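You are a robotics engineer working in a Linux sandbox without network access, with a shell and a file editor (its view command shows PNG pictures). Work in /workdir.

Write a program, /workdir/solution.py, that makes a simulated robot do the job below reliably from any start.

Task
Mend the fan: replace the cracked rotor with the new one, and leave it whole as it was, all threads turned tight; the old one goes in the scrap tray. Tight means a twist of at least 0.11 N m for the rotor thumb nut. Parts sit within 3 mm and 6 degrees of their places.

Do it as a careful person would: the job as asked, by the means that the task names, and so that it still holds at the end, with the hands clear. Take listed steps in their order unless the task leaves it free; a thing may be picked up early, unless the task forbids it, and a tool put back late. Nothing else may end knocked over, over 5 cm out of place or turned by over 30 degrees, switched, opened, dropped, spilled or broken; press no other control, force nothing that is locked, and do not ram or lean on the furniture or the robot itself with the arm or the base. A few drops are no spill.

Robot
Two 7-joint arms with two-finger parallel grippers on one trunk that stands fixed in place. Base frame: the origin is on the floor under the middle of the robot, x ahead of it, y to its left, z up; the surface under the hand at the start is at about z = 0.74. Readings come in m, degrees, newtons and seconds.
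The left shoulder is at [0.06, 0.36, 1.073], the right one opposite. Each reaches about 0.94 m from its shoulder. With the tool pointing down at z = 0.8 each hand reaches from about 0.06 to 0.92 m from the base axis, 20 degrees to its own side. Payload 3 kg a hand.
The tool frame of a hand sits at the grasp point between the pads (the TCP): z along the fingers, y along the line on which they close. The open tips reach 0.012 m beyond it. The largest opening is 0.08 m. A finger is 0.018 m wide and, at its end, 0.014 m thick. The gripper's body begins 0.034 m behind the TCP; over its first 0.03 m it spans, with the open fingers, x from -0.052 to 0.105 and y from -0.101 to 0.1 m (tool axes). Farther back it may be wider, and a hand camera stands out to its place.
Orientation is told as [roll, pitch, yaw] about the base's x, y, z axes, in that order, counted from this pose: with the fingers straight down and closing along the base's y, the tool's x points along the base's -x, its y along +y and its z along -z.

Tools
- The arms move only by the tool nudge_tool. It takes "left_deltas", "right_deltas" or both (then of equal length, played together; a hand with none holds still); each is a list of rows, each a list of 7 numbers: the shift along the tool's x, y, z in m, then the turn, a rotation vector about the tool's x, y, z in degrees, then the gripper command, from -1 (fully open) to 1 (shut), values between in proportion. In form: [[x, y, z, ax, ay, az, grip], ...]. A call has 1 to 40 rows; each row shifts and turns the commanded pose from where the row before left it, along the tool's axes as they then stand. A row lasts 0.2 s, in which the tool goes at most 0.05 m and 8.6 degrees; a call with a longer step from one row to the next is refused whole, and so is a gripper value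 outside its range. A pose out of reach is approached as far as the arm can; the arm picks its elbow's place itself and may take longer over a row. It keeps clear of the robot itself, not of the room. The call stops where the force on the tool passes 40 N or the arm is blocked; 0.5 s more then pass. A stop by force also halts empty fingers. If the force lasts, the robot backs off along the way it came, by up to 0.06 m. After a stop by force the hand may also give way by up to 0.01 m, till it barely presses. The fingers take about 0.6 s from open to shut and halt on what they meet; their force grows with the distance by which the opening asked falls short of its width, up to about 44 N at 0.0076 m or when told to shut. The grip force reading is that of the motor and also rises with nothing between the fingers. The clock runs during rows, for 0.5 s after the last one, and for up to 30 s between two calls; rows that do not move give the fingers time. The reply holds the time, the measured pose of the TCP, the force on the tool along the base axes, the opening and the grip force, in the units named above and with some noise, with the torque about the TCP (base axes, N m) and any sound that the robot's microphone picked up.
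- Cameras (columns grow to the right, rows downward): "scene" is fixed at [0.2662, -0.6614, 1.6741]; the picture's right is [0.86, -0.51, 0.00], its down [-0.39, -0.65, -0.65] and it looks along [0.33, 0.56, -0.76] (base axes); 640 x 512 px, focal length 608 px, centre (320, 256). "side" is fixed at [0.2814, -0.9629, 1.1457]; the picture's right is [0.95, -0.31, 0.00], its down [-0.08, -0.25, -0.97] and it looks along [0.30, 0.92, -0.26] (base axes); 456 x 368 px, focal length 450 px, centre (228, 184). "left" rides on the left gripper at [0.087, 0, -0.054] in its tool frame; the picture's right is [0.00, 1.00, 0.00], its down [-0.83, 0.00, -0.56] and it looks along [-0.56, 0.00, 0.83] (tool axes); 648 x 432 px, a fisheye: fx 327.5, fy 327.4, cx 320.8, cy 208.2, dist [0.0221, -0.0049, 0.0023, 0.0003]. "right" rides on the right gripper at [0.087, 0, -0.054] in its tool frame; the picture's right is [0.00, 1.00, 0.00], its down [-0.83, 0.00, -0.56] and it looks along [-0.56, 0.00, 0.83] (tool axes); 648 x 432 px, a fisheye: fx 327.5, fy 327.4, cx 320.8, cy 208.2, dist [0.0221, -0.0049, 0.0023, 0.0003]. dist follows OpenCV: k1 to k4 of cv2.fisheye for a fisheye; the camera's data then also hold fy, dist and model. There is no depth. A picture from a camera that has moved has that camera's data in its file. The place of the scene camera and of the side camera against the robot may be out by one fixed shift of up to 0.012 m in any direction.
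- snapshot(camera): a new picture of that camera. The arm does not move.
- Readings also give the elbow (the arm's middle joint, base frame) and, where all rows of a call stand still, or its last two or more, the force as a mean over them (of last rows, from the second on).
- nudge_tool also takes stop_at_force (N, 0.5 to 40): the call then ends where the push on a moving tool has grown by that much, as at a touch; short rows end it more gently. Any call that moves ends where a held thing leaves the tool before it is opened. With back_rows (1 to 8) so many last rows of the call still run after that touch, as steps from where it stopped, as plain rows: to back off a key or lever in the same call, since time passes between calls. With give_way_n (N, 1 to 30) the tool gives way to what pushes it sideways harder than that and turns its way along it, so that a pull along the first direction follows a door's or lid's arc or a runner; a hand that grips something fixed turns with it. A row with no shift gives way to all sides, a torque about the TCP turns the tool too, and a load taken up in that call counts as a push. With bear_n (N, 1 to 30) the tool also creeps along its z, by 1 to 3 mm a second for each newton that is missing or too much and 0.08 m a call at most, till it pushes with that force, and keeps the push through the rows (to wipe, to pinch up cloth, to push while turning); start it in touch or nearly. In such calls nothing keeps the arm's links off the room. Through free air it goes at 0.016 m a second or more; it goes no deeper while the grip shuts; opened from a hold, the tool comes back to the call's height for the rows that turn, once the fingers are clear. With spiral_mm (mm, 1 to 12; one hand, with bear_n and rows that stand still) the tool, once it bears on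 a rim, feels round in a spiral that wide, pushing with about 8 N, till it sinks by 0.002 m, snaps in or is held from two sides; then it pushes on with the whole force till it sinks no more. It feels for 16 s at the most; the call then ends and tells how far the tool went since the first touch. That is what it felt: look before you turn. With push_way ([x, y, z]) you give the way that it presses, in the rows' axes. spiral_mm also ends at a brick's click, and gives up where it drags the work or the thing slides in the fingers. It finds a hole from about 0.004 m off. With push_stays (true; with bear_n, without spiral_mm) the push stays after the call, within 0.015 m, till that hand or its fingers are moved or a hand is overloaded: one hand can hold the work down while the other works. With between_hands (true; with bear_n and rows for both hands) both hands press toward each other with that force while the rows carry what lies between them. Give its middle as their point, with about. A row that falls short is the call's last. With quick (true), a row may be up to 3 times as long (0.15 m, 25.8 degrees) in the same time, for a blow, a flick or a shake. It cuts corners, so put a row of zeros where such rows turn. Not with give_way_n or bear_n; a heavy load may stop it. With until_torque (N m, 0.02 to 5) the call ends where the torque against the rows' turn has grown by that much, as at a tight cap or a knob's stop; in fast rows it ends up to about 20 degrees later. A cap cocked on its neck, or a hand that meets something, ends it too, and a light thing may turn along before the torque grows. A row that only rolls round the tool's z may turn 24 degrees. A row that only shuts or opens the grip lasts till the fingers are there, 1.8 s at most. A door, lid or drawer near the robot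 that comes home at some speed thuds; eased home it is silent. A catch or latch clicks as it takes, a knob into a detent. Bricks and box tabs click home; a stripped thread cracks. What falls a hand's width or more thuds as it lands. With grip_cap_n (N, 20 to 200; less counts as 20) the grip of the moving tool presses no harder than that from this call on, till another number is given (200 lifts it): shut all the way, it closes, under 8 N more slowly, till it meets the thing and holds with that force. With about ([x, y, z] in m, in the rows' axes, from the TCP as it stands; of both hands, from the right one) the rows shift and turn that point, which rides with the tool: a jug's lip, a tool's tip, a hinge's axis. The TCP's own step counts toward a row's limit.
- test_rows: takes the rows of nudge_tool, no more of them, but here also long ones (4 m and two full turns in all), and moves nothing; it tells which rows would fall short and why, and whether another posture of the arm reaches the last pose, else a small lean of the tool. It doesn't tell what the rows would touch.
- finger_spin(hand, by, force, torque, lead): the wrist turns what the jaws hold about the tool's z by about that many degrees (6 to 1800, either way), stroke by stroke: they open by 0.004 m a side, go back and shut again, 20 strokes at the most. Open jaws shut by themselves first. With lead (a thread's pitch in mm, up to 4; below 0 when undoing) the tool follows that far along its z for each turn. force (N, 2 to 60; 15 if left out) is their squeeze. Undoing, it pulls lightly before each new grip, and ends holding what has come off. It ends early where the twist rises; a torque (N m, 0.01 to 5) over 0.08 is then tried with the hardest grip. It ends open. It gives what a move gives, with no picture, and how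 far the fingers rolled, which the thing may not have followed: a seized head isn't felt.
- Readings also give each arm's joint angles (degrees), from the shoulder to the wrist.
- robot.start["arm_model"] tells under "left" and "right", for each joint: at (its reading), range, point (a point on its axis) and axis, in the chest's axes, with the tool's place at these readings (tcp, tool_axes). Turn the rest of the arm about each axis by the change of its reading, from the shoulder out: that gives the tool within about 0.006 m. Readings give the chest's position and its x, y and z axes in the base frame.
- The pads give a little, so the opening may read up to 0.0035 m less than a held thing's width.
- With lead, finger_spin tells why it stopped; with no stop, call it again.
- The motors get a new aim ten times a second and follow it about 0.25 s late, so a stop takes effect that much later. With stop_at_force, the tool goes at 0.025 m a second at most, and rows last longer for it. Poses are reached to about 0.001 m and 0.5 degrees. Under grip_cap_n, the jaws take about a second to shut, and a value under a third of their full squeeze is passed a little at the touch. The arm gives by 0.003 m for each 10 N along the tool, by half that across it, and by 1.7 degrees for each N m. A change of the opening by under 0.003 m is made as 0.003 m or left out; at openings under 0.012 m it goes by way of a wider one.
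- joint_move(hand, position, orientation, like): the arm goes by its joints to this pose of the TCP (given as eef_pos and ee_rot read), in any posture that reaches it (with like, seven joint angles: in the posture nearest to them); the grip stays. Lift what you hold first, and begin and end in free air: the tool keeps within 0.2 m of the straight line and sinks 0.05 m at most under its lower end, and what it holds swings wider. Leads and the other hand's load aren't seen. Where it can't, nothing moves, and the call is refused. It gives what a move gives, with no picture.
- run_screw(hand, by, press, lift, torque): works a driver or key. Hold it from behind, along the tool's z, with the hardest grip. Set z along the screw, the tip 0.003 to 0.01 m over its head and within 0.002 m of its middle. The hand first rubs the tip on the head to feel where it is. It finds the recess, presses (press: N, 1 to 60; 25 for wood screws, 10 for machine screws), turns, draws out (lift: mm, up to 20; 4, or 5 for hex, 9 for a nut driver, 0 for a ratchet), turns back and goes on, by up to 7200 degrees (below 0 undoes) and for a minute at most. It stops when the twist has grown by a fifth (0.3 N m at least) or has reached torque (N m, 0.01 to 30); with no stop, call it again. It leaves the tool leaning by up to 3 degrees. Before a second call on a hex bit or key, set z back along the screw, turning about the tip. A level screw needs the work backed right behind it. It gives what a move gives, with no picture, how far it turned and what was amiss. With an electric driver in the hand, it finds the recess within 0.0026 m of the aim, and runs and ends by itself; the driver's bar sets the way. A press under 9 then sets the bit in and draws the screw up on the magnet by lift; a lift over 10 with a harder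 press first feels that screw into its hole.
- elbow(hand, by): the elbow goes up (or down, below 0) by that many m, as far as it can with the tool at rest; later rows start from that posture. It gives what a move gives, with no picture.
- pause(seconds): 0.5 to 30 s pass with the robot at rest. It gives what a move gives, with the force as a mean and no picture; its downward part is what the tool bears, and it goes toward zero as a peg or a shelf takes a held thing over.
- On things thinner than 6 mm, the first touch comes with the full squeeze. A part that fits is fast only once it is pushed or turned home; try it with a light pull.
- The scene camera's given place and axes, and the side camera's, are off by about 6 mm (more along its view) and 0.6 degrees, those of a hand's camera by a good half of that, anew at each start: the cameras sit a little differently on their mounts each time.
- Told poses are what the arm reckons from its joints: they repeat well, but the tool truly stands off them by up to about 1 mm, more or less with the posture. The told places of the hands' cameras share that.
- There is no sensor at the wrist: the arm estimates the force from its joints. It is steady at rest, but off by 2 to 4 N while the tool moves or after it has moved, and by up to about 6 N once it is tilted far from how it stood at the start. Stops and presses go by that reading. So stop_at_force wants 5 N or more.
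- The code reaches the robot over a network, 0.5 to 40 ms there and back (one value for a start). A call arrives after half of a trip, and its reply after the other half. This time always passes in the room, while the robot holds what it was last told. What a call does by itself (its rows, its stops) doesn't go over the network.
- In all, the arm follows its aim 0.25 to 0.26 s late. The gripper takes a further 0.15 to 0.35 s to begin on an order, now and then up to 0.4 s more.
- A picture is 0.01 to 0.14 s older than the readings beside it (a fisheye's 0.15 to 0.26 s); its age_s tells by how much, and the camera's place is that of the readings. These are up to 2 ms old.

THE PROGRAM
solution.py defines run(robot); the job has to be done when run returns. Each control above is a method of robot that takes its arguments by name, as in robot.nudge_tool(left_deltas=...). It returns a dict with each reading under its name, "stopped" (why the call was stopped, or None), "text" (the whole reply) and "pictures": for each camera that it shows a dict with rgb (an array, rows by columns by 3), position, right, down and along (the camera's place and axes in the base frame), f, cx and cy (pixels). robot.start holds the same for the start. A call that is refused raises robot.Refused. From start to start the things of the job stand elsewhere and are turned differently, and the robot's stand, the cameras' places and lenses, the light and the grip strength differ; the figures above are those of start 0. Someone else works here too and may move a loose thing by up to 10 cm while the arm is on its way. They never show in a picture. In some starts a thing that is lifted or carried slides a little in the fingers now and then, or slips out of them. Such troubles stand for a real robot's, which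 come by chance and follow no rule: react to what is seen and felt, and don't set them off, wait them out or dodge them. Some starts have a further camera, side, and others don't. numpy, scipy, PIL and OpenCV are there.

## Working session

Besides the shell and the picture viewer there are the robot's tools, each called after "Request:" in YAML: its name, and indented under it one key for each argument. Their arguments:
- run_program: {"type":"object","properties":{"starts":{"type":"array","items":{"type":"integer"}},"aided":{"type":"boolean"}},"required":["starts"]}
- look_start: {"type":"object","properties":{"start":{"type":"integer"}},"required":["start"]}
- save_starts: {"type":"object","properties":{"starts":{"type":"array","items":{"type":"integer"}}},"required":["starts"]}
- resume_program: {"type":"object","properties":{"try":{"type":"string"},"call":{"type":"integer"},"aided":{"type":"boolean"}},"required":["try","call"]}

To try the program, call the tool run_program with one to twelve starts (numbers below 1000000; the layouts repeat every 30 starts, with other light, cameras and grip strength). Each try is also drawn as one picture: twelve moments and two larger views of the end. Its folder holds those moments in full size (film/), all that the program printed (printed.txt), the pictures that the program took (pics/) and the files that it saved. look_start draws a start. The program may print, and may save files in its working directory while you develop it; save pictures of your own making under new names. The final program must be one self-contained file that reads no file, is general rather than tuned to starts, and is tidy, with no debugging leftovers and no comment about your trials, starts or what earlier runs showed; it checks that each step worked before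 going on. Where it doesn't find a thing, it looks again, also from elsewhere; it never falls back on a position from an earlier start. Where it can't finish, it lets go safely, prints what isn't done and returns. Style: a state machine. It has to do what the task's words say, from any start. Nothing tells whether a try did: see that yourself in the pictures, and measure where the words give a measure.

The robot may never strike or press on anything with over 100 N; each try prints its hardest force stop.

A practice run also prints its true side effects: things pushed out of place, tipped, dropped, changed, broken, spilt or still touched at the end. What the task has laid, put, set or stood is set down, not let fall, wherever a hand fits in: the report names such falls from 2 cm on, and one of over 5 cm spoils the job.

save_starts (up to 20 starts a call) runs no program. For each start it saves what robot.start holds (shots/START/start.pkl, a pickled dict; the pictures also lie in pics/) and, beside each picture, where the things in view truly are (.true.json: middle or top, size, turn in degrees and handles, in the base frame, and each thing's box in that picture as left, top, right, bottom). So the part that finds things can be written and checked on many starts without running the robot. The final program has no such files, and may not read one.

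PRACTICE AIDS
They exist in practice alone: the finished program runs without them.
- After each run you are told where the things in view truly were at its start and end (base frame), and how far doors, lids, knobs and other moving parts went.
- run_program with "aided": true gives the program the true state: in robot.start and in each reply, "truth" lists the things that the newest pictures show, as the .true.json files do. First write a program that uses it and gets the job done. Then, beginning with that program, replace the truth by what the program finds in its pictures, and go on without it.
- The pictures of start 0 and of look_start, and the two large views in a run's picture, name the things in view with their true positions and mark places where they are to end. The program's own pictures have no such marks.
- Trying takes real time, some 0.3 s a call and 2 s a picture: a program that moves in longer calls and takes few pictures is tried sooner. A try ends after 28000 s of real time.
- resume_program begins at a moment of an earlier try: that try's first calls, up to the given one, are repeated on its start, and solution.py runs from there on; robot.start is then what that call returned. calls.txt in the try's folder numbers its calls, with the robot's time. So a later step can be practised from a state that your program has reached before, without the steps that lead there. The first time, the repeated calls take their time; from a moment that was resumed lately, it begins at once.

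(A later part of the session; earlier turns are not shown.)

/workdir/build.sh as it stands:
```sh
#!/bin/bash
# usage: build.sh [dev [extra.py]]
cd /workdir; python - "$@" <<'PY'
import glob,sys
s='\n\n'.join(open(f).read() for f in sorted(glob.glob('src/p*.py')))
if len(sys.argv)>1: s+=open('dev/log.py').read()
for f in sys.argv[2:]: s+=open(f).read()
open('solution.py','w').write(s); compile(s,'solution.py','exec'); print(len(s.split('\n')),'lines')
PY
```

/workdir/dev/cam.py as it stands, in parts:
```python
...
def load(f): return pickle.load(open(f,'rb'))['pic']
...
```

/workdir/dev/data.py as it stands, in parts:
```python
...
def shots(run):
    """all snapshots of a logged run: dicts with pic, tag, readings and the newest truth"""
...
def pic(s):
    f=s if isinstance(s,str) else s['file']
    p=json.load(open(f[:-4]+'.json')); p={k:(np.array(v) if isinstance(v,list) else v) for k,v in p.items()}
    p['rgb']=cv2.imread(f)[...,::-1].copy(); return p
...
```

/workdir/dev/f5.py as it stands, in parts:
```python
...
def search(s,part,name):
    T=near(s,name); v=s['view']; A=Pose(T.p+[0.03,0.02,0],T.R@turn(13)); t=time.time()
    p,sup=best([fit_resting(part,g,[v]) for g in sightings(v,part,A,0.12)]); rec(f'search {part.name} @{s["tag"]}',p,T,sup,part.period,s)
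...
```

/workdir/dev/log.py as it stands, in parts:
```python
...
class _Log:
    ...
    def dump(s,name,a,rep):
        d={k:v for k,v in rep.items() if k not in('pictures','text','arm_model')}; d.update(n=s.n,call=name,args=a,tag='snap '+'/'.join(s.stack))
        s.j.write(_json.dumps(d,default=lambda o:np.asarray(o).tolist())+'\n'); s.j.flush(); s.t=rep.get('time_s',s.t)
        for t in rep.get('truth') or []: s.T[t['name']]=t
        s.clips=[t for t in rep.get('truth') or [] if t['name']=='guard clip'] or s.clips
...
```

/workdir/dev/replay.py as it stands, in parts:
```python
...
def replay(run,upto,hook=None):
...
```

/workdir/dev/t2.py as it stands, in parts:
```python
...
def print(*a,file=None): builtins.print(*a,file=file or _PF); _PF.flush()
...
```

```bash
cd /workdir; cat dev/ed.py dev/sum.py dev/replay.py dev/data.py dev/h.py dev/mont.py; cat /tmp/v.py; ls runs | tail -30
```

```text
import glob
def rep(a,b,n=1):
    hits=[f for f in glob.glob('/workdir/src/p*.py')+['/workdir/dev/log.py'] if a in open(f).read()]
    assert len(hits)==1,(hits,a); s=open(hits[0]).read(); assert s.count(a)==n,(s.count(a),a); open(hits[0],'w').write(s.replace(a,b))
def cut(first,until,b):
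    """replaces from `first` up to (not including) `until`; until=None: to the end of the file"""
    hits=[f for f in glob.glob('/workdir/src/p*.py') if first in open(f).read()]
    assert len(hits)==1,(hits,first); s=open(hits[0]).read(); assert s.count(first)==1,first; i=s.index(first); j=len(s) if until is None else s.index(until,i+1)
    open(hits[0],'w').write(s[:i]+b+s[j:])
"""usage: sum.py runs...  -> short summary of dev logs"""
import sys,re
for run in sys.argv[1:]:
    L=open(run+'/log.txt').read().split('\n'); out=[]; last=''
    for l in L:
        if 'TROUBLE' in l:
            m=l.split('TROUBLE')[1].split(' sup')[0].strip()
            if m!=last: out.append(l.lstrip('# ')[:130])
            last=m
        elif l.startswith('>'): last=''
        elif l.startswith('!') and re.search(r'leant|thud|crack|left the tool|blocked|its limit|passed',l): out.append(l[:130])
        elif re.search(r'(confirm|examine|grasp|aim|set_down|straddle).*-> False|nearby.*-> None',l): out.append(l.lstrip('# ')[:110])
        elif l.startswith(('Traceback','  File','Key','Type','Value','Attr','Index')): out.append(l[:150])
    print('==',run,open(run+'/printed.txt').read().strip().split('\n')[-2:]); print('\n'.join('   '+o for o in out[:25]))
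"""replay(run, upto, src=None): runs the run's own program (or the current source) against its log; gives namespace, job"""
import json,glob,re,os,pickle,numpy as np,cv2
from data import pic
class Stop(Exception): pass
class Fake:
    class Refused(Exception): pass
    def __init__(s,run,upto):
        d=f'/workdir/runs/{run}'; s.L=[json.loads(l) for l in open(d+'/log.jsonl')]; s.n=0; s.upto=upto; s.text={}; s.T={}; s.clips=[]; s.npic=0
        for l in open(d+'/log.txt'):
            if l.startswith('! '): n,t=l[2:].split(' ',1); s.text[int(n)]=s.text.get(int(n),'')+t
        s.files=[f for f in sorted(glob.glob(d+'/pics/*.png'),key=lambda f:int(f.split('/')[-1].split('_')[0])) if '/000_' not in f]
        s.start=dict(s.L[0]); s.start['arm_model']=pickle.load(open('/workdir/shots/17/start.pkl','rb'))['arm_model']; s.by={r['n']:r for r in s.L}
    def __getattr__(s,name):
        def call(**k):
            if s.n>=s.upto: raise Stop
            s.n+=1; r=dict(s.by[s.n]); assert r['call']==name,(s.n,r['call'],name)
            r['text']=s.text.get(s.n,'')
            for t in r.get('truth') or []: s.T[t['name']]=t
            s.clips=[t for t in r.get('truth') or [] if t['name']=='guard clip'] or s.clips
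            if name=='snapshot': r['pictures']={k['camera']:pic(s.files[s.npic])}; s.npic+=1
            return r
        return call
def source(run=None):
    s=open(f'/workdir/runs/{run}/solution.py').read().split('import json as _json')[0] if run else '\n\n'.join(open(f).read() for f in sorted(glob.glob('/workdir/src/p*.py')))
    ns={'__name__':'__main__'}; exec(s,ns); return ns
def replay(run,upto,hook=None):
    ns=source(run); robot=Fake(run,upto); job=ns['Job'](robot); job.views=[]
    look=ns['Hand'].look
    def spy(h):
        v=look(h); v.n=robot.n; v.pic=robot.npic; v.hand=h.pose; v.name=h.name; v.T=dict(robot.T); v.clips=robot.clips
        if hook: hook(ns,job,h,v)
        job.views=(job.views+[v])[-6:]; return v
    ns['Hand'].look=spy
    try: job.run()
    except Stop: pass
    return ns,job,robot
def plan(ns,job,s=4,extra=None):
    b=job.bench; im=np.dstack([b.seen*120+(b.inland>0)*80,(b.clear>0)*180,b.seen*180]).astype(np.uint8)
    im=cv2.resize(im,None,fx=s,fy=s,interpolation=cv2.INTER_NEAREST); X,Y=ns['X'],ns['Y']
    px=lambda x,y:(int((y-Y[0,0])*100*s+s/2),int((x-X[0,0])*100*s+s/2))
    for x,y,z,r,h in b.blocks([]).T: cv2.circle(im,px(x,y),max(1,int(r*100*s)),(0,0,255),1)
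    for x,y in extra if extra is not None else []: cv2.circle(im,px(x,y),2,(255,0,0),-1)
    return im[::-1,::-1].copy()
import json,glob,os,cv2,numpy as np
def shots(run):
    """all snapshots of a logged run: dicts with pic, tag, readings and the newest truth"""
    files=[f for f in sorted(glob.glob(f'/workdir/runs/{run}/pics/*.png'),key=lambda f:int(f.split('/')[-1].split('_')[0])) if '/000_' not in f]
    out=[];T={};clips=[];last={}
    for l in open(f'/workdir/runs/{run}/log.jsonl'):
        d=json.loads(l); last.update(d)
        fresh=set()
        for t in d.get('truth') or []:
            if t['name']!='guard clip': T[t['name']]=t
            fresh.add(t['name'])
        c=[t for t in d.get('truth') or [] if t['name']=='guard clip']
        if d['call']=='snapshot':
            cam=d['args']['camera']; f=[files[len(out)]]; assert cam in f[0].split('/')[-1]
            out.append(dict(run=run,n=d['n'],tag=d['tag'][5:],cam=cam,file=f[0],rd=dict(last),T=dict(T),clips=c,fresh=fresh))
    return out
def pic(s):
    f=s if isinstance(s,str) else s['file']
    p=json.load(open(f[:-4]+'.json')); p={k:(np.array(v) if isinstance(v,list) else v) for k,v in p.items()}
    p['rgb']=cv2.imread(f)[...,::-1].copy(); return p
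RUNS=['015_start1','015_start28']+['017_start%d'%s for s in(2,7,10,13,23,29)]; SET=['018_start17','018_start9','018_start4']
from data import *
from mont import mont
for _f in('p0_head','p1_see','p2_parts'): exec(open(f'/workdir/src/{_f}.py').read())
np.set_printoptions(precision=2,suppress=True,linewidth=170)
def draw(view,shape,pose,half=None,s=3,reach=3,at=None):
    im=cv2.resize(np.clip(view.rgb[...,::-1]*1.2,0,255).astype(np.uint8),None,fx=s,fy=s,interpolation=cv2.INTER_CUBIC)
    P,g,off=view.compare(shape,pose,reach); uv=view.project(P)
    for q,o in zip(uv,off): cv2.circle(im,tuple(np.round(np.clip((q+.5)*s-.5,-1e4,1e4)).astype(int).tolist()),1 if s<3 else 2,(0,255,0) if abs(o)<1 else (0,255,255) if np.isfinite(o) else (0,0,255),-1)
    if half:
        c=((uv.min(0)+uv.max(0))/2 if at is None else view.project(at))*s; h=half*s; im=cv2.copyMakeBorder(im,h,h,h,h,0); c=np.clip(c,0,view.size*s).astype(int); im=im[c[1]:c[1]+2*h,c[0]:c[0]+2*h]
    return im
def views(run):
    S=[s for s in shots(run) if s['cam'] in('left','right')]; cams={k:Camera() for k in('left','right')}
    for s in S: s['view']=View(pic(s),cams[s['cam']]); s['hand']=Pose(s['rd'][s['cam']+'_eef_pos'],turn(s['rd'][s['cam']+'_ee_rot'],'xyz'))
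    return S,cams
def tp(t):
    c=np.array(t.get('centre',t.get('top')),float)
    if t['name'].endswith(' rotor'): a=math.radians(t['yaw']); c[:2]-=0.0065*np.array([math.cos(a),math.sin(a)])
    return upright(c,RIM if t['name']=='table fan' else t.get('foot_top_z',[TABLE])[0],t.get('yaw',0)+90)
def mvec(p): return np.r_[p.p*1000,Rotation.from_matrix(p.R).as_rotvec(degrees=True)]
import types
def mk(side): return make_clip(types.SimpleNamespace(name='',side=side))
PARTS={'table fan':make_fan(),'fan guard':make_guard(),'guard clip':mk(1),'rotor thumb nut':make_nut(),'new rotor':make_rotor('new','blue',False),'cracked rotor':make_rotor('old','tan',True),'tfan scrap':make_tray()}
CLOSED=KNOB+sum([placed(c.shape,c.seat) for c in(mk(1),mk(-1))],[])
def calibrated(run):
    S,cams=views(run)
    for h in('left','right'):
        C=[s for s in S if s['tag']=='calib' and s['cam']==h]
        if len(C)>1: fit(CLOSED,upright(C[0]['T']['fan guard']['centre'],RIM),[s['view'] for s in C[1:]],(0.01,0.01,0),(0,0,5),reach=16,tune=cams[h])
    return S,cams
import pickle
def lazy(run,want=lambda s:True):
    f=f'/tmp/cal_{run}.pkl'
    if not os.path.exists(f):
        S,cams=calibrated(run); pickle.dump({k:(c.mount.p,c.mount.R,c.wood) for k,c in cams.items()},open(f,'wb')); del S
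    cams={}
    for k,(p,R,w) in pickle.load(open(f,'rb')).items(): cams[k]=Camera(); cams[k].mount=Pose(p,R); cams[k].wood=w
    for i,s in enumerate(shots(run)):
        if s['cam'] in cams and want(s):
            s=dict(s,i=i,view=View(pic(s),cams[s['cam']]),hand=Pose(s['rd'][s['cam']+'_eef_pos'],turn(s['rd'][s['cam']+'_ee_rot'],'xyz'))); yield s
import sys,cv2,numpy as np
def mont(files,cols,out,scale=1.0,labels=None):
    ims=[cv2.imread(f) if isinstance(f,str) else f for f in files]
    h=max(i.shape[0] for i in ims); w=max(i.shape[1] for i in ims)
    rows=(len(ims)+cols-1)//cols
    M=np.zeros((rows*h,cols*w,3),np.uint8)
    for k,i in enumerate(ims):
        r,c=divmod(k,cols); M[r*h:r*h+i.shape[0],c*w:c*w+i.shape[1]]=i
        cv2.putText(M,str(labels[k]) if labels is not None else str(k),(c*w+5,r*h+int(22/min(scale,1))),cv2.FONT_HERSHEY_SIMPLEX,0.7/min(scale,1),(0,255,255),2)
    if scale!=1: M=cv2.resize(M,None,fx=scale,fy=scale,interpolation=cv2.INTER_AREA if scale<1 else cv2.INTER_CUBIC)
    cv2.imwrite(out,M)
if __name__=='__main__':
    out,cols,scale=sys.argv[1],int(sys.argv[2]),float(sys.argv[3])
    fs=sys.argv[4:]
    mont(fs,cols,out,scale,[f.split('/')[-1][:-4] for f in fs])
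import sys; sys.path.insert(0,'/workdir/dev')
from replay import *; from mont import mont
def draw(view,shape,pose,s=1,reach=3):
    im=cv2.resize(np.clip(view.rgb[...,::-1]*1.1,0,255).astype(np.uint8),None,fx=s,fy=s,interpolation=cv2.INTER_CUBIC)
    P,g,off=view.compare(shape,pose,reach); uv=view.project(P)
    for q,o in zip(uv,off): cv2.circle(im,tuple(np.round(np.clip((q+.5)*s-.5,-1e4,1e4)).astype(int).tolist()),1,(0,255,0) if abs(o)<1 else (0,255,255) if np.isfinite(o) else (0,0,255),-1)
    return im
def grab(run,pics,upto):
    keep={}
    def hook(ns,job,h,v):
        if v.pic in pics: keep[v.pic]=(v,job.fan.pose,job.tray.pose)
        if v.pic>=max(pics): raise Stop
    ns,job,robot=replay(run,upto,hook); return ns,job,keep
if __name__=='__main__':
    ims=[]
    ns,job,k=grab('024_start5',(57,59),999)
    for p in k: v,F,T=k[p]; ims.append(draw(v,job.fan.shape,F))
    ns,job,k=grab('024_start23',(54,56),999)
    for p in k: v,F,T=k[p]; ims.append(draw(v,job.tray.shape,T))
    mont(ims,2,'/tmp/m.png',1)
023_start5
023_start6
023_start8
023_start9
024_start11
024_start13
024_start14
024_start15
024_start16
024_start2
024_start23
024_start3
024_start4
024_start5
024_start6
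024_start9
025_start4
026_start4
027_start0
027_start1
027_start10
027_start18
027_start19
027_start20
027_start21
027_start22
027_start24
027_start25
027_start26
027_start7
```

View /workdir/start0/pics/000_scene.png

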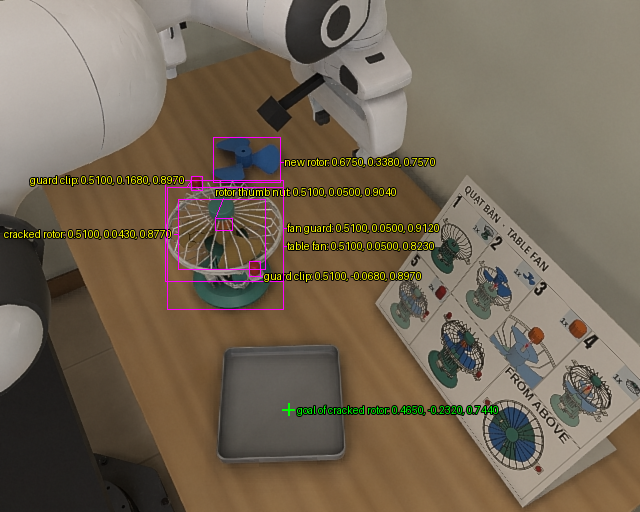

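```bash
cd /workdir && ./build.sh dev && for d in runs/01[5-9]* runs/02[0-4]*; do [ -f $d/log.txt ] && python - $d <<'E'
import sys,json
d=sys.argv[1]
L=open(d+'/log.txt').read().split('\n')
ns=[int(l.split()[1]) for l in L if l.startswith('! ') and 'left the tool' in l]
if ns:
    J={}
    for l in open(d+'/log.jsonl'):
        r=json.loads(l); J[r['n']]=r
    for n in ns:
        r=J[n]; h='left' if 'left_deltas' in r['args'] else 'right'
        fan=[t for t in J[0].get('truth') or [] if t['name']=='table fan']
        p=r[h+'_eef_pos']; f=fan[0]['centre'] if fan else [0,0]
        print(d,n,r['time_s'],r['tag'][5:70],h,'r %.2f z %.2f'%(((p[0]-f[0])**2+(p[1]-f[1])**2)**.5,p[2]))
E
done; ls -d runs/01[5-9]* runs/02[0-4]* | wc -l
```

```text
1599 lines
runs/023_start5 93 121.3 pull_clips/remove/put_aside right r 0.51 z 0.97
runs/024_start16 153 214.6 pull_clips/remove/put_aside left r 0.50 z 0.83
runs/024_start16 223 512.8 undo_nut/remove/put_aside left r 0.55 z 0.83
runs/024_start23 165 219.8 lift_guard/remove/take_off left r 0.00 z 0.97
runs/024_start4 292 575.9 fit_nut/offer left r 0.21 z 0.94
runs/024_start5 89 117.6 pull_clips/remove/put_aside right r 0.54 z 0.83
46
```

Request:
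run_program:
  starts: [27,30,31,32,33,34,35,36,37,38,39,40]
  aided: true

```text
start 27: the program ran to its end; ended at 1123 s after 621 calls; force stops 0; side effects: none; picture: runs/028_start27/film.png
truly, at the start (base frame, m): new rotor middle [0.515, 0.218, 0.757], turned -15.0 degrees; fan guard middle [0.51, -0.1, 0.912], turned -90.0 degrees; rotor thumb nut middle [0.51, -0.1, 0.904], turned -90.0 degrees; guard clip middle [0.51, 0.018, 0.897], turned -90.0 degrees; guard clip middle [0.51, -0.218, 0.897], turned -90.0 degrees; cracked rotor middle [0.51, -0.106, 0.877], turned -90.0 degrees; tfan scrap top [0.481, -0.37, 0.744], turned -75.0 degrees; scrap tray middle [0.481, -0.37, 0.751], turned -75.0 degrees; table fan middle [0.51, -0.1, 0.823], turned -90.0 degrees
truly, at the end (base frame, m): new rotor middle [0.516, -0.098, 0.877], turned 27.0 degrees; fan guard middle [0.51, -0.101, 0.912], turned -93.0 degrees; rotor thumb nut middle [0.511, -0.1, 0.904], turned 8.0 degrees; guard clip middle [0.516, 0.017, 0.897], turned -107.0 degrees; guard clip middle [0.506, -0.218, 0.897], turned -92.0 degrees; cracked rotor middle [0.478, -0.377, 0.761], turned -97.0 degrees; tfan scrap top [0.481, -0.37, 0.744], turned -75.0 degrees; scrap tray middle [0.481, -0.37, 0.751], turned -75.0 degrees; leaflet middle [0.817, -0.501, 0.873], turned -79.0 degrees
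Trouble trying to pull the clips off: the left hand has lost its hold.
The fan is mended.
calls 621 pics 141 t 1122.8 cpu 40

start 30: the program ran to its end; ended at 1007 s after 550 calls; force stops 0; side effects: none; picture: runs/028_start30/film.png
truly, at the start (base frame, m): new rotor middle [0.675, 0.338, 0.757], turned -151.0 degrees; fan guard middle [0.51, 0.05, 0.912], turned -90.0 degrees; rotor thumb nut middle [0.51, 0.05, 0.904], turned -90.0 degrees; guard clip middle [0.51, 0.168, 0.897], turned -90.0 degrees; guard clip middle [0.51, -0.068, 0.897], turned -90.0 degrees; cracked rotor middle [0.51, 0.043, 0.877], turned -90.0 degrees; tfan scrap top [0.465, -0.232, 0.744], turned -119.0 degrees; table fan middle [0.51, 0.05, 0.823], turned -90.0 degrees; leaflet middle [0.798, -0.358, 0.873], turned -93.0 degrees; scrap tray middle [0.465, -0.232, 0.751], turned -119.0 degrees
truly, at the end (base frame, m): new rotor middle [0.511, 0.044, 0.877], turned -98.0 degrees; fan guard middle [0.512, 0.052, 0.912], turned -91.0 degrees; rotor thumb nut middle [0.512, 0.051, 0.904], turned 73.0 degrees; guard clip middle [0.514, 0.169, 0.897], turned -92.0 degrees; guard clip middle [0.509, -0.067, 0.897], turned -64.0 degrees; cracked rotor middle [0.464, -0.239, 0.761], turned -94.0 degrees; tfan scrap top [0.465, -0.232, 0.744], turned -119.0 degrees; scrap tray middle [0.465, -0.232, 0.751], turned -119.0 degrees; leaflet middle [0.798, -0.358, 0.873], turned -93.0 degrees
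The fan is mended.
calls 550 pics 122 t 1007.1 cpu 24

start 31: the program ran to its end; ended at 963 s after 501 calls; force stops 0; side effects: none; picture: runs/028_start31/film.png
truly, at the start (base frame, m): new rotor middle [0.69, 0.392, 0.757], turned -14.0 degrees; fan guard middle [0.56, 0.05, 0.912], turned -90.0 degrees; rotor thumb nut middle [0.56, 0.05, 0.904], turned -90.0 degrees; guard clip middle [0.56, 0.168, 0.897], turned -90.0 degrees; guard clip middle [0.56, -0.068, 0.897], turned -90.0 degrees; cracked rotor middle [0.56, 0.043, 0.877], turned -90.0 degrees; tfan scrap top [0.578, -0.269, 0.744], turned -88.0 degrees; scrap tray middle [0.578, -0.269, 0.751], turned -88.0 degrees; table fan middle [0.56, 0.05, 0.823], turned -90.0 degrees; leaflet middle [0.858, -0.276, 0.873], turned -98.0 degrees
truly, at the end (base frame, m): new rotor middle [0.567, 0.052, 0.877], turned 29.0 degrees; fan guard middle [0.561, 0.049, 0.912], turned -91.0 degrees; rotor thumb nut middle [0.561, 0.049, 0.904], turned 85.0 degrees; guard clip middle [0.564, 0.167, 0.897], turned -91.0 degrees; guard clip middle [0.559, -0.069, 0.897], turned -92.0 degrees; cracked rotor middle [0.579, -0.278, 0.761], turned -93.0 degrees; tfan scrap top [0.578, -0.269, 0.744], turned -88.0 degrees; scrap tray middle [0.578, -0.269, 0.751], turned -88.0 degrees
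The fan is mended.
calls 501 pics 106 t 963.3 cpu 23

start 32: the program ran to its end; ended at 1008 s after 534 calls; force stops 0; side effects: none; picture: runs/028_start32/film.png
truly, at the start (base frame, m): new rotor middle [0.69, 0.206, 0.757], turned -116.0 degrees; fan guard middle [0.51, -0.05, 0.912], turned -90.0 degrees; rotor thumb nut middle [0.51, -0.05, 0.904], turned -90.0 degrees; guard clip middle [0.51, 0.068, 0.897], turned -90.0 degrees; guard clip middle [0.51, -0.168, 0.897], turned -90.0 degrees; cracked rotor middle [0.51, -0.056, 0.877], turned -90.0 degrees; tfan scrap top [0.451, -0.356, 0.744], turned -109.0 degrees; table fan middle [0.51, -0.05, 0.823], turned -90.0 degrees
truly, at the end (base frame, m): new rotor middle [0.512, -0.057, 0.877], turned -92.0 degrees; fan guard middle [0.512, -0.05, 0.912], turned -92.0 degrees; rotor thumb nut middle [0.512, -0.05, 0.904], turned 73.0 degrees; guard clip middle [0.516, 0.068, 0.897], turned -91.0 degrees; guard clip middle [0.509, -0.168, 0.897], turned -91.0 degrees; cracked rotor middle [0.45, -0.363, 0.761], turned -90.0 degrees; tfan scrap top [0.451, -0.356, 0.744], turned -109.0 degrees; scrap tray middle [0.451, -0.356, 0.751], turned -109.0 degrees; leaflet middle [0.818, -0.452, 0.873], turned -88.0 degrees
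The fan is mended.
calls 534 pics 118 t 1007.9 cpu 24

start 33: the program ran to its end; ended at 988 s after 537 calls; force stops 0; side effects: none; picture: runs/028_start33/film.png
truly, at the start (base frame, m): new rotor middle [0.531, 0.314, 0.757], turned 136.0 degrees; fan guard middle [0.51, 0.05, 0.912], turned -90.0 degrees; rotor thumb nut middle [0.51, 0.05, 0.904], turned -90.0 degrees; guard clip middle [0.51, 0.168, 0.897], turned -90.0 degrees; guard clip middle [0.51, -0.068, 0.897], turned -90.0 degrees; cracked rotor middle [0.51, 0.044, 0.877], turned -90.0 degrees; tfan scrap top [0.414, -0.215, 0.744], turned -98.0 degrees; table fan middle [0.51, 0.05, 0.823], turned -90.0 degrees
truly, at the end (base frame, m): new rotor middle [0.505, 0.052, 0.877], turned 147.0 degrees; fan guard middle [0.511, 0.05, 0.912], turned -93.0 degrees; rotor thumb nut middle [0.511, 0.049, 0.904], turned 70.0 degrees; guard clip middle [0.518, 0.167, 0.897], turned -95.0 degrees; guard clip middle [0.504, -0.068, 0.897], turned -93.0 degrees; cracked rotor middle [0.414, -0.223, 0.761], turned -90.0 degrees; tfan scrap top [0.414, -0.215, 0.744], turned -98.0 degrees; scrap tray middle [0.414, -0.215, 0.751], turned -98.0 degrees; leaflet middle [0.858, -0.296, 0.873], turned -89.0 degrees
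The fan is mended.
calls 537 pics 115 t 988.3 cpu 25

start 34: the program ran to its end; ended at 993 s after 541 calls; force stops 0; side effects: none; picture: runs/028_start34/film.png
truly, at the start (base frame, m): new rotor middle [0.484, 0.344, 0.757], turned 115.0 degrees; fan guard middle [0.46, 0.05, 0.912], turned -90.0 degrees; rotor thumb nut middle [0.46, 0.05, 0.904], turned -90.0 degrees; guard clip middle [0.46, 0.168, 0.897], turned -90.0 degrees; guard clip middle [0.46, -0.068, 0.897], turned -90.0 degrees; cracked rotor middle [0.46, 0.044, 0.877], turned -90.0 degrees; tfan scrap top [0.52, -0.287, 0.744], turned -89.0 degrees; leaflet middle [0.769, -0.251, 0.873], turned -99.0 degrees; table fan middle [0.46, 0.05, 0.823], turned -90.0 degrees; scrap tray middle [0.52, -0.287, 0.751], turned -89.0 degrees
truly, at the end (base frame, m): new rotor middle [0.456, 0.053, 0.877], turned 149.0 degrees; fan guard middle [0.46, 0.051, 0.912], turned -91.0 degrees; rotor thumb nut middle [0.461, 0.05, 0.904], turned 56.0 degrees; guard clip middle [0.463, 0.168, 0.897], turned -92.0 degrees; guard clip middle [0.458, -0.068, 0.897], turned -106.0 degrees; cracked rotor middle [0.52, -0.295, 0.761], turned -90.0 degrees; tfan scrap top [0.52, -0.287, 0.744], turned -89.0 degrees; scrap tray middle [0.52, -0.287, 0.751], turned -89.0 degrees; leaflet middle [0.769, -0.251, 0.873], turned -99.0 degrees
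The fan is mended.
calls 541 pics 120 t 993.1 cpu 25

start 35: the program ran to its end; ended at 1020 s after 541 calls; force stops 0; side effects: none; picture: runs/028_start35/film.png
truly, at the start (base frame, m): new rotor middle [0.562, 0.337, 0.757], turned -80.0 degrees; fan guard middle [0.56, 0.1, 0.912], turned -90.0 degrees; rotor thumb nut middle [0.56, 0.1, 0.904], turned -90.0 degrees; guard clip middle [0.56, 0.218, 0.897], turned -90.0 degrees; guard clip middle [0.56, -0.018, 0.897], turned -90.0 degrees; cracked rotor middle [0.56, 0.094, 0.877], turned -90.0 degrees; tfan scrap top [0.571, -0.228, 0.744], turned -127.0 degrees; table fan middle [0.56, 0.1, 0.823], turned -90.0 degrees; scrap tray middle [0.571, -0.228, 0.751], turned -127.0 degrees; leaflet middle [0.852, -0.294, 0.873], turned -84.0 degrees
truly, at the end (base frame, m): new rotor middle [0.568, 0.106, 0.877], turned 29.0 degrees; fan guard middle [0.563, 0.103, 0.912], turned -91.0 degrees; rotor thumb nut middle [0.563, 0.102, 0.904], turned -106.0 degrees; guard clip middle [0.565, 0.22, 0.897], turned -91.0 degrees; guard clip middle [0.561, -0.016, 0.897], turned -90.0 degrees; cracked rotor middle [0.572, -0.237, 0.761], turned -90.0 degrees; tfan scrap top [0.571, -0.228, 0.744], turned -127.0 degrees; scrap tray middle [0.571, -0.228, 0.751], turned -127.0 degrees; leaflet middle [0.852, -0.294, 0.873], turned -84.0 degrees
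The fan is mended.
calls 541 pics 117 t 1019.7 cpu 23

start 36: the program ran to its end; ended at 1014 s after 536 calls; force stops 0; side effects: none; picture: runs/028_start36/film.png
truly, at the start (base frame, m): new rotor middle [0.659, 0.387, 0.757], turned -171.0 degrees; fan guard middle [0.51, 0.1, 0.912], turned -90.0 degrees; rotor thumb nut middle [0.51, 0.1, 0.904], turned -90.0 degrees; guard clip middle [0.51, 0.218, 0.897], turned -90.0 degrees; guard clip middle [0.51, -0.018, 0.897], turned -90.0 degrees; cracked rotor middle [0.51, 0.093, 0.877], turned -90.0 degrees; tfan scrap top [0.461, -0.164, 0.744], turned -81.0 degrees; table fan middle [0.51, 0.1, 0.823], turned -90.0 degrees; scrap tray middle [0.461, -0.164, 0.751], turned -81.0 degrees; leaflet middle [0.814, -0.173, 0.873], turned -94.0 degrees
truly, at the end (base frame, m): new rotor middle [0.505, 0.103, 0.877], turned 149.0 degrees; fan guard middle [0.51, 0.1, 0.912], turned -91.0 degrees; rotor thumb nut middle [0.511, 0.1, 0.904], turned 72.0 degrees; guard clip middle [0.514, 0.218, 0.897], turned -92.0 degrees; guard clip middle [0.508, -0.018, 0.897], turned -92.0 degrees; cracked rotor middle [0.461, -0.171, 0.761], turned -90.0 degrees; tfan scrap top [0.461, -0.164, 0.744], turned -81.0 degrees; scrap tray middle [0.461, -0.164, 0.751], turned -81.0 degrees; leaflet middle [0.814, -0.173, 0.873], turned -94.0 degrees
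The fan is mended.
calls 536 pics 115 t 1014.0 cpu 25

start 37: the program ran to its end; ended at 1020 s after 557 calls; force stops 0; side effects: none; picture: runs/028_start37/film.png
truly, at the start (base frame, m): new rotor middle [0.506, 0.23, 0.757], turned 102.0 degrees; fan guard middle [0.46, -0.05, 0.912], turned -90.0 degrees; rotor thumb nut middle [0.46, -0.05, 0.904], turned -90.0 degrees; guard clip middle [0.46, 0.068, 0.897], turned -90.0 degrees; guard clip middle [0.46, -0.168, 0.897], turned -90.0 degrees; cracked rotor middle [0.46, -0.056, 0.877], turned -90.0 degrees; tfan scrap top [0.457, -0.361, 0.744], turned -125.0 degrees; table fan middle [0.46, -0.05, 0.823], turned -90.0 degrees; scrap tray middle [0.457, -0.361, 0.751], turned -125.0 degrees; leaflet middle [0.746, -0.357, 0.873], turned -93.0 degrees
truly, at the end (base frame, m): new rotor middle [0.456, -0.048, 0.877], turned 149.0 degrees; fan guard middle [0.461, -0.05, 0.912], turned -92.0 degrees; rotor thumb nut middle [0.461, -0.05, 0.904], turned -67.0 degrees; guard clip middle [0.465, 0.068, 0.897], turned -117.0 degrees; guard clip middle [0.458, -0.168, 0.897], turned -92.0 degrees; cracked rotor middle [0.456, -0.367, 0.761], turned -91.0 degrees; tfan scrap top [0.457, -0.361, 0.744], turned -125.0 degrees; scrap tray middle [0.457, -0.361, 0.751], turned -125.0 degrees; leaflet middle [0.746, -0.357, 0.873], turned -93.0 degrees
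Trouble trying to put the guard on: the left hand has lost its hold.
The fan is mended.
calls 557 pics 126 t 1019.5 cpu 31

start 38: the program ran to its end; ended at 1045 s after 576 calls; force stops 0; side effects: none; picture: runs/028_start38/film.png
truly, at the start (base frame, m): new rotor middle [0.494, 0.391, 0.757], turned -11.0 degrees; fan guard middle [0.46, 0.1, 0.912], turned -90.0 degrees; rotor thumb nut middle [0.46, 0.1, 0.904], turned -90.0 degrees; guard clip middle [0.46, 0.218, 0.897], turned -90.0 degrees; guard clip middle [0.46, -0.018, 0.897], turned -90.0 degrees; cracked rotor middle [0.46, 0.094, 0.877], turned -90.0 degrees; tfan scrap top [0.513, -0.212, 0.744], turned -110.0 degrees; leaflet middle [0.765, -0.108, 0.873], turned -88.0 degrees; scrap tray middle [0.513, -0.212, 0.751], turned -110.0 degrees
truly, at the end (base frame, m): new rotor middle [0.468, 0.103, 0.877], turned 28.0 degrees; fan guard middle [0.461, 0.101, 0.912], turned -93.0 degrees; rotor thumb nut middle [0.462, 0.101, 0.904], turned 67.0 degrees; guard clip middle [0.467, 0.219, 0.897], turned -119.0 degrees; guard clip middle [0.456, -0.017, 0.897], turned -79.0 degrees; cracked rotor middle [0.514, -0.219, 0.761], turned -90.0 degrees; tfan scrap top [0.513, -0.212, 0.744], turned -110.0 degrees; scrap tray middle [0.513, -0.212, 0.751], turned -110.0 degrees
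Trouble trying to pull the clips off: the right hand has lost its hold.
The fan is mended.
calls 576 pics 130 t 1044.6 cpu 25

start 39: the program ran to its end; ended at 1005 s after 536 calls; force stops 0; side effects: none; picture: runs/028_start39/film.png
truly, at the start (base frame, m): new rotor middle [0.468, 0.464, 0.757], turned -137.0 degrees; fan guard middle [0.46, 0.1, 0.912], turned -90.0 degrees; rotor thumb nut middle [0.46, 0.1, 0.904], turned -90.0 degrees; guard clip middle [0.46, 0.218, 0.897], turned -90.0 degrees; guard clip middle [0.46, -0.018, 0.897], turned -90.0 degrees; cracked rotor middle [0.46, 0.094, 0.877], turned -90.0 degrees; tfan scrap top [0.39, -0.176, 0.744], turned -86.0 degrees; table fan middle [0.46, 0.1, 0.823], turned -90.0 degrees; scrap tray middle [0.39, -0.176, 0.751], turned -86.0 degrees; leaflet middle [0.74, -0.21, 0.873], turned -95.0 degrees
truly, at the end (base frame, m): new rotor middle [0.462, 0.094, 0.877], turned -91.0 degrees; fan guard middle [0.461, 0.1, 0.912], turned -91.0 degrees; rotor thumb nut middle [0.462, 0.1, 0.904], turned 70.0 degrees; guard clip middle [0.465, 0.218, 0.897], turned -92.0 degrees; guard clip middle [0.459, -0.018, 0.897], turned -92.0 degrees; cracked rotor middle [0.391, -0.183, 0.761], turned -90.0 degrees; tfan scrap top [0.39, -0.176, 0.744], turned -86.0 degrees; scrap tray middle [0.39, -0.176, 0.751], turned -86.0 degrees; leaflet middle [0.74, -0.21, 0.873], turned -95.0 degrees
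The fan is mended.
calls 536 pics 114 t 1005.4 cpu 24

start 40: the program ran to its end; ended at 1024 s after 532 calls; force stops 0; side effects: none; picture: runs/028_start40/film.png
truly, at the start (base frame, m): new rotor middle [0.687, 0.239, 0.757], turned 107.0 degrees; fan guard middle [0.46, 0.05, 0.912], turned -90.0 degrees; rotor thumb nut middle [0.46, 0.05, 0.904], turned -90.0 degrees; guard clip middle [0.46, 0.168, 0.897], turned -90.0 degrees; guard clip middle [0.46, -0.068, 0.897], turned -90.0 degrees; cracked rotor middle [0.46, 0.044, 0.877], turned -90.0 degrees; tfan scrap top [0.483, -0.287, 0.744], turned -111.0 degrees; leaflet middle [0.779, -0.185, 0.873], turned -99.0 degrees; scrap tray middle [0.483, -0.287, 0.751], turned -111.0 degrees
truly, at the end (base frame, m): new rotor middle [0.455, 0.054, 0.877], turned 147.0 degrees; fan guard middle [0.46, 0.05, 0.912], turned -93.0 degrees; rotor thumb nut middle [0.461, 0.05, 0.904], turned 75.0 degrees; guard clip middle [0.468, 0.168, 0.897], turned -92.0 degrees; guard clip middle [0.454, -0.067, 0.897], turned -121.0 degrees; cracked rotor middle [0.483, -0.295, 0.761], turned -90.0 degrees; tfan scrap top [0.483, -0.287, 0.744], turned -111.0 degrees; scrap tray middle [0.483, -0.287, 0.751], turned -111.0 degrees
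The fan is mended.
calls 532 pics 115 t 1024.3 cpu 24
```

```bash
cd /workdir && rm -rf src_base && cp -r src src_base && python dev/sum.py runs/028_* | cut -c1-150; for s in 27 37 38; do grep -A14 "recover" runs/028_start$s/log.txt | grep '^#' | head -8 | cut -c1-170; done
```

```text
== runs/028_start27 ['The fan is mended.', 'calls 621 pics 141 t 1122.8 cpu 40']
   ! 138 heard: thud
   ! 138 stopped in row 4 (left hand): the held thing left the tool; the commanded pose is now the measured one
   take_off TROUBLE the left hand has lost its hold 
   examine -> False (0.5086 0.1293 0.7400 y-90.0 t0.0) err 215.6 6.3 2.0 truetilt 90  pic35
   examine -> False (0.5086 0.1293 0.7400 y-90.0 t0.0) err 215.6 6.3 2.0 truetilt 90  pic36
== runs/028_start30 ['The fan is mended.', 'calls 550 pics 122 t 1007.1 cpu 24']

== runs/028_start31 ['The fan is mended.', 'calls 501 pics 106 t 963.3 cpu 23']
   confirm thumb nut -> False (0.5986 0.2592 0.7395 y-125.3 t0.0) err -0.4 -0.8 -0.5 sup 0.28 pic64
== runs/028_start32 ['The fan is mended.', 'calls 534 pics 118 t 1007.9 cpu 24']
   confirm thumb nut -> False (0.6903 0.3898 0.7399 y179.5 t0.0) err 0.3 -0.2 -0.1 sup 0.32 pic64
== runs/028_start33 ['The fan is mended.', 'calls 537 pics 115 t 988.3 cpu 25']

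== runs/028_start34 ['The fan is mended.', 'calls 541 pics 120 t 993.1 cpu 25']
   confirm thumb nut -> False (0.4305 0.5288 0.7403 y60.4 t0.0) err 0.5 -1.2 -0.7 sup 0.33 pic64
== runs/028_start35 ['The fan is mended.', 'calls 541 pics 117 t 1019.7 cpu 23']

== runs/028_start36 ['The fan is mended.', 'calls 536 pics 115 t 1014.0 cpu 25']

== runs/028_start37 ['The fan is mended.', 'calls 557 pics 126 t 1019.5 cpu 31']
   confirm thumb nut -> False (0.6595 0.1496 0.7404 y-0.7 t0.0) err 0.5 -0.4 0.4 sup 0.28 pic65
   ! 349 stopped in row 4 (left hand): the held thing left the tool; the commanded pose is now the measured one
   offer TROUBLE the left hand has lost its hold 
== runs/028_start38 ['The fan is mended.', 'calls 576 pics 130 t 1044.6 cpu 25']
   ! 89 stopped in row 9 (right hand): the held thing left the tool; the commanded pose is now the measured one
   lower TROUBLE the right hand has lost its hold 
   confirm right clip -> False (0.4328 -0.4045 0.7393 y89.9 t0.0) err 58.8 -31.5 -0.7 sup 0.00 pic92
   straddle -> False  sup 0.00 pic92
   grasp -> False  sup 0.00 pic92
== runs/028_start39 ['The fan is mended.', 'calls 536 pics 114 t 1005.4 cpu 24']
   confirm guard -> False (0.6892 0.3005 0.7400 y-0.1 t0.0) err -22.8 -57.5 0.0 y2.9 sup 0.00 pic80
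   straddle -> False  sup 0.00 pic80
   grasp -> False  sup 0.00 pic80
== runs/028_start40 ['The fan is mended.', 'calls 532 pics 115 t 1024.3 cpu 24']
   confirm thumb nut -> False (0.6684 0.5196 0.7392 y-165.5 t0.0) err -77.6 -52.4 -0.8 sup 0.00 pic62
   straddle -> False  sup 0.00 pic62
   grasp -> False  sup 0.00 pic62
   confirm thumb nut -> False (0.7453 0.5715 0.7400 y-165.5 t0.0) err -0.7 -0.5 -0.0 sup 0.32 pic67
#recover [call 138 t 203.5]
# withdraw right [call 140 t 205.8]
#recover [call 349 t 783.3]
# locate guard [call 352 t 787.0]
#  examine guard (0.6908 0.4287 0.7400 y0.1 t0.0) [call 352 t 787.0]
#   nearby guard ->  (0.6903 0.4285 0.7400 y-0.2 t0.0) err 0.3 -0.5 0.0 y-0.2 sup 0.66 pic80
#  examine -> True (0.6903 0.4285 0.7400 y-0.2 t0.0) err 0.3 -0.5 0.0 y-0.2 sup 0.66 pic80
#recover [call 89 t 120.9]
# withdraw left [call 91 t 123.2]
```

```bash
cd /workdir/dev && cat > cases.py <<'E'
"""cases(runs): groups of consecutive close views taken by examine / find_on_fan, with the truth of the part"""
import re,os,pickle,json,glob,numpy as np
from replay import *; from data import shots
NAME={'guard':'fan guard','thumb nut':'rotor thumb nut','scrap tray':'tfan scrap'}
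def cams(run):
    f=f'/tmp/cams_{run}.pkl'
    if not os.path.exists(f):
        n=int(re.search(r'#pull_clips \[call (\d+)',open(f'/workdir/runs/{run}/log.txt').read()).group(1))
        ns,job,_=replay(run,n); pickle.dump({h.name:(h.camera.mount.p,h.camera.mount.R,h.camera.wood) for h in job.hands},open(f,'wb'))
    return pickle.load(open(f,'rb'))
def cases(run):
    S=shots(run); out=[]; cur=None
    for l in open(f'/workdir/runs/{run}/log.txt'):
        m=re.match(r'# *(examine|find_on_fan) ([a-z ]+?) (\(([-\d.]+) ([-\d.]+) ([-\d.]+).*)?\[call',l)
        if m: cur=dict(run=run,kind=m[1],part=m[2],around=m[3] and [float(m[i]) for i in(4,5,6)],pics=[]); continue
        m=re.search(r'snaps.*pic(\d+)',l)
        if m and cur: cur['pics'].append(int(m[1]))
        if cur and re.match(r'# *(examine|find_on_fan) (->|TROUBLE)',l):
            if cur['pics']:
                s=S[cur['pics'][-1]-1]; cur['files']=[S[p-1]['file'] for p in cur['pics']]; cur['cam']=s['cam']; cur['old']=l.split('->')[-1].split()[0]
                cur['fan']=s['T']['table fan']['centre']; cur['around']=cur['around'] or cur['fan']
                cur['T']=[t for p in cur['pics'] for t in S[p-1]['clips']] if 'clip' in cur['part'] else [s['T'].get(NAME.get(cur['part'],cur['part']))]
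                cur['cams']=cams(run); out.append(cur)
            cur=None
    return out
if __name__=='__main__':
    import sys
    C=[c for r in sys.argv[2:] for c in cases(os.path.basename(r))]; pickle.dump(C,open(sys.argv[1],'wb')); print(len(C))
E
time python cases.py /tmp/c27.pkl ../runs/027_* && python cases.py /tmp/c28.pkl ../runs/028_* ../runs/024_start{4,5,16,23} && python - <<'E'
import pickle,numpy as np
C=pickle.load(open('/tmp/c27.pkl','rb')); seen=set()
for i,c in enumerate(C):
    T=[t for t in c['T'] if t]
    if not T: continue
    t=min(T,key=lambda t:np.hypot(*(np.array(t.get('centre',t.get('top')))-c['around'])[:2]))
    p=np.array(t.get('centre',t.get('top'))); d=np.hypot(*(p-c['around'])[:2]); r=np.hypot(*(p-c['fan'])[:2])
    k=(c['run'],c['part'],tuple(np.round(p,2)))
    if d<0.2 and (t.get('tilt',0)>3 or t.get('foot_top_z',[.74])[0]>0.745) and k not in seen and c['part']!='scrap tray':
        seen.add(k); print(i,c['run'][4:],c['kind'][:4],c['part'],c['pics'],c['old'],'d%.2f r%.3f z%.3f'%(d,r,p[2]),t.get('tilt'))
print(C[5]['T'])
E
```

```text
785
204
0 start0 find thumb nut [43, 44] False d0.06 r0.065 z0.863 152
105 start1 find guard [39, 40] True d0.15 r0.153 z0.838 53
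115 start10 find thumb nut [46, 47] True d0.00 r0.000 z0.912 0
116 start10 find thumb nut [52, 53] False d0.07 r0.073 z0.866 69
194 start18 find thumb nut [42, 43] True d0.00 r0.000 z0.912 0
196 start18 find thumb nut [50, 51] False d0.06 r0.060 z0.867 120
296 start19 exam right clip [23, 24] True d0.03 r0.468 z0.749 90
298 start19 exam right clip [31, 32] True d0.01 r0.499 z0.749 90
301 start19 find left clip [52, 53] True d0.12 r0.118 z0.899 0
302 start19 exam guard [66] False d0.08 r0.150 z0.838 53
328 start20 find thumb nut [45, 46] True d0.00 r0.000 z0.912 0
329 start20 find thumb nut [49, 50] False d0.07 r0.065 z0.863 39
496 start22 exam left clip [31] False d0.07 r0.117 z0.899 0
613 start24 find thumb nut [43, 44] True d0.00 r0.000 z0.912 0
614 start24 find thumb nut [47, 48] False d0.08 r0.077 z0.864 43
717 start25 exam right clip [26, 27] True d0.01 r0.654 z0.749 90
719 start25 exam right clip [34, 35] True d0.01 r0.522 z0.749 90
720 start25 exam right clip [40, 41] True d0.01 r0.500 z0.749 90
722 start25 exam right clip [51, 52] True d0.04 r0.542 z0.749 90
726 start25 find guard [79, 80] True d0.00 r0.001 z0.912 0
727 start25 exam guard [85] False d0.03 r0.167 z0.848 41
750 start26 find thumb nut [44, 45] True d0.00 r0.000 z0.912 0
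752 start26 find cracked rotor [52, 53] True d0.01 r0.006 z0.877 0
754 start26 find cracked rotor [59, 60] True d0.03 r0.027 z0.877 15
768 start7 exam guard [36] False d0.03 r0.240 z0.777 5
[{'name': 'rotor thumb nut', 'centre': [0.53, 0.112, 0.863], 'size': [0.028, 0.028, 0.02], 'yaw': 153.0, 'tilt': 152, 'foot_top_z': [0.847, 0.879]}]
real	1m45.094s
user	1m43.363s
sys	0m1.809s
```

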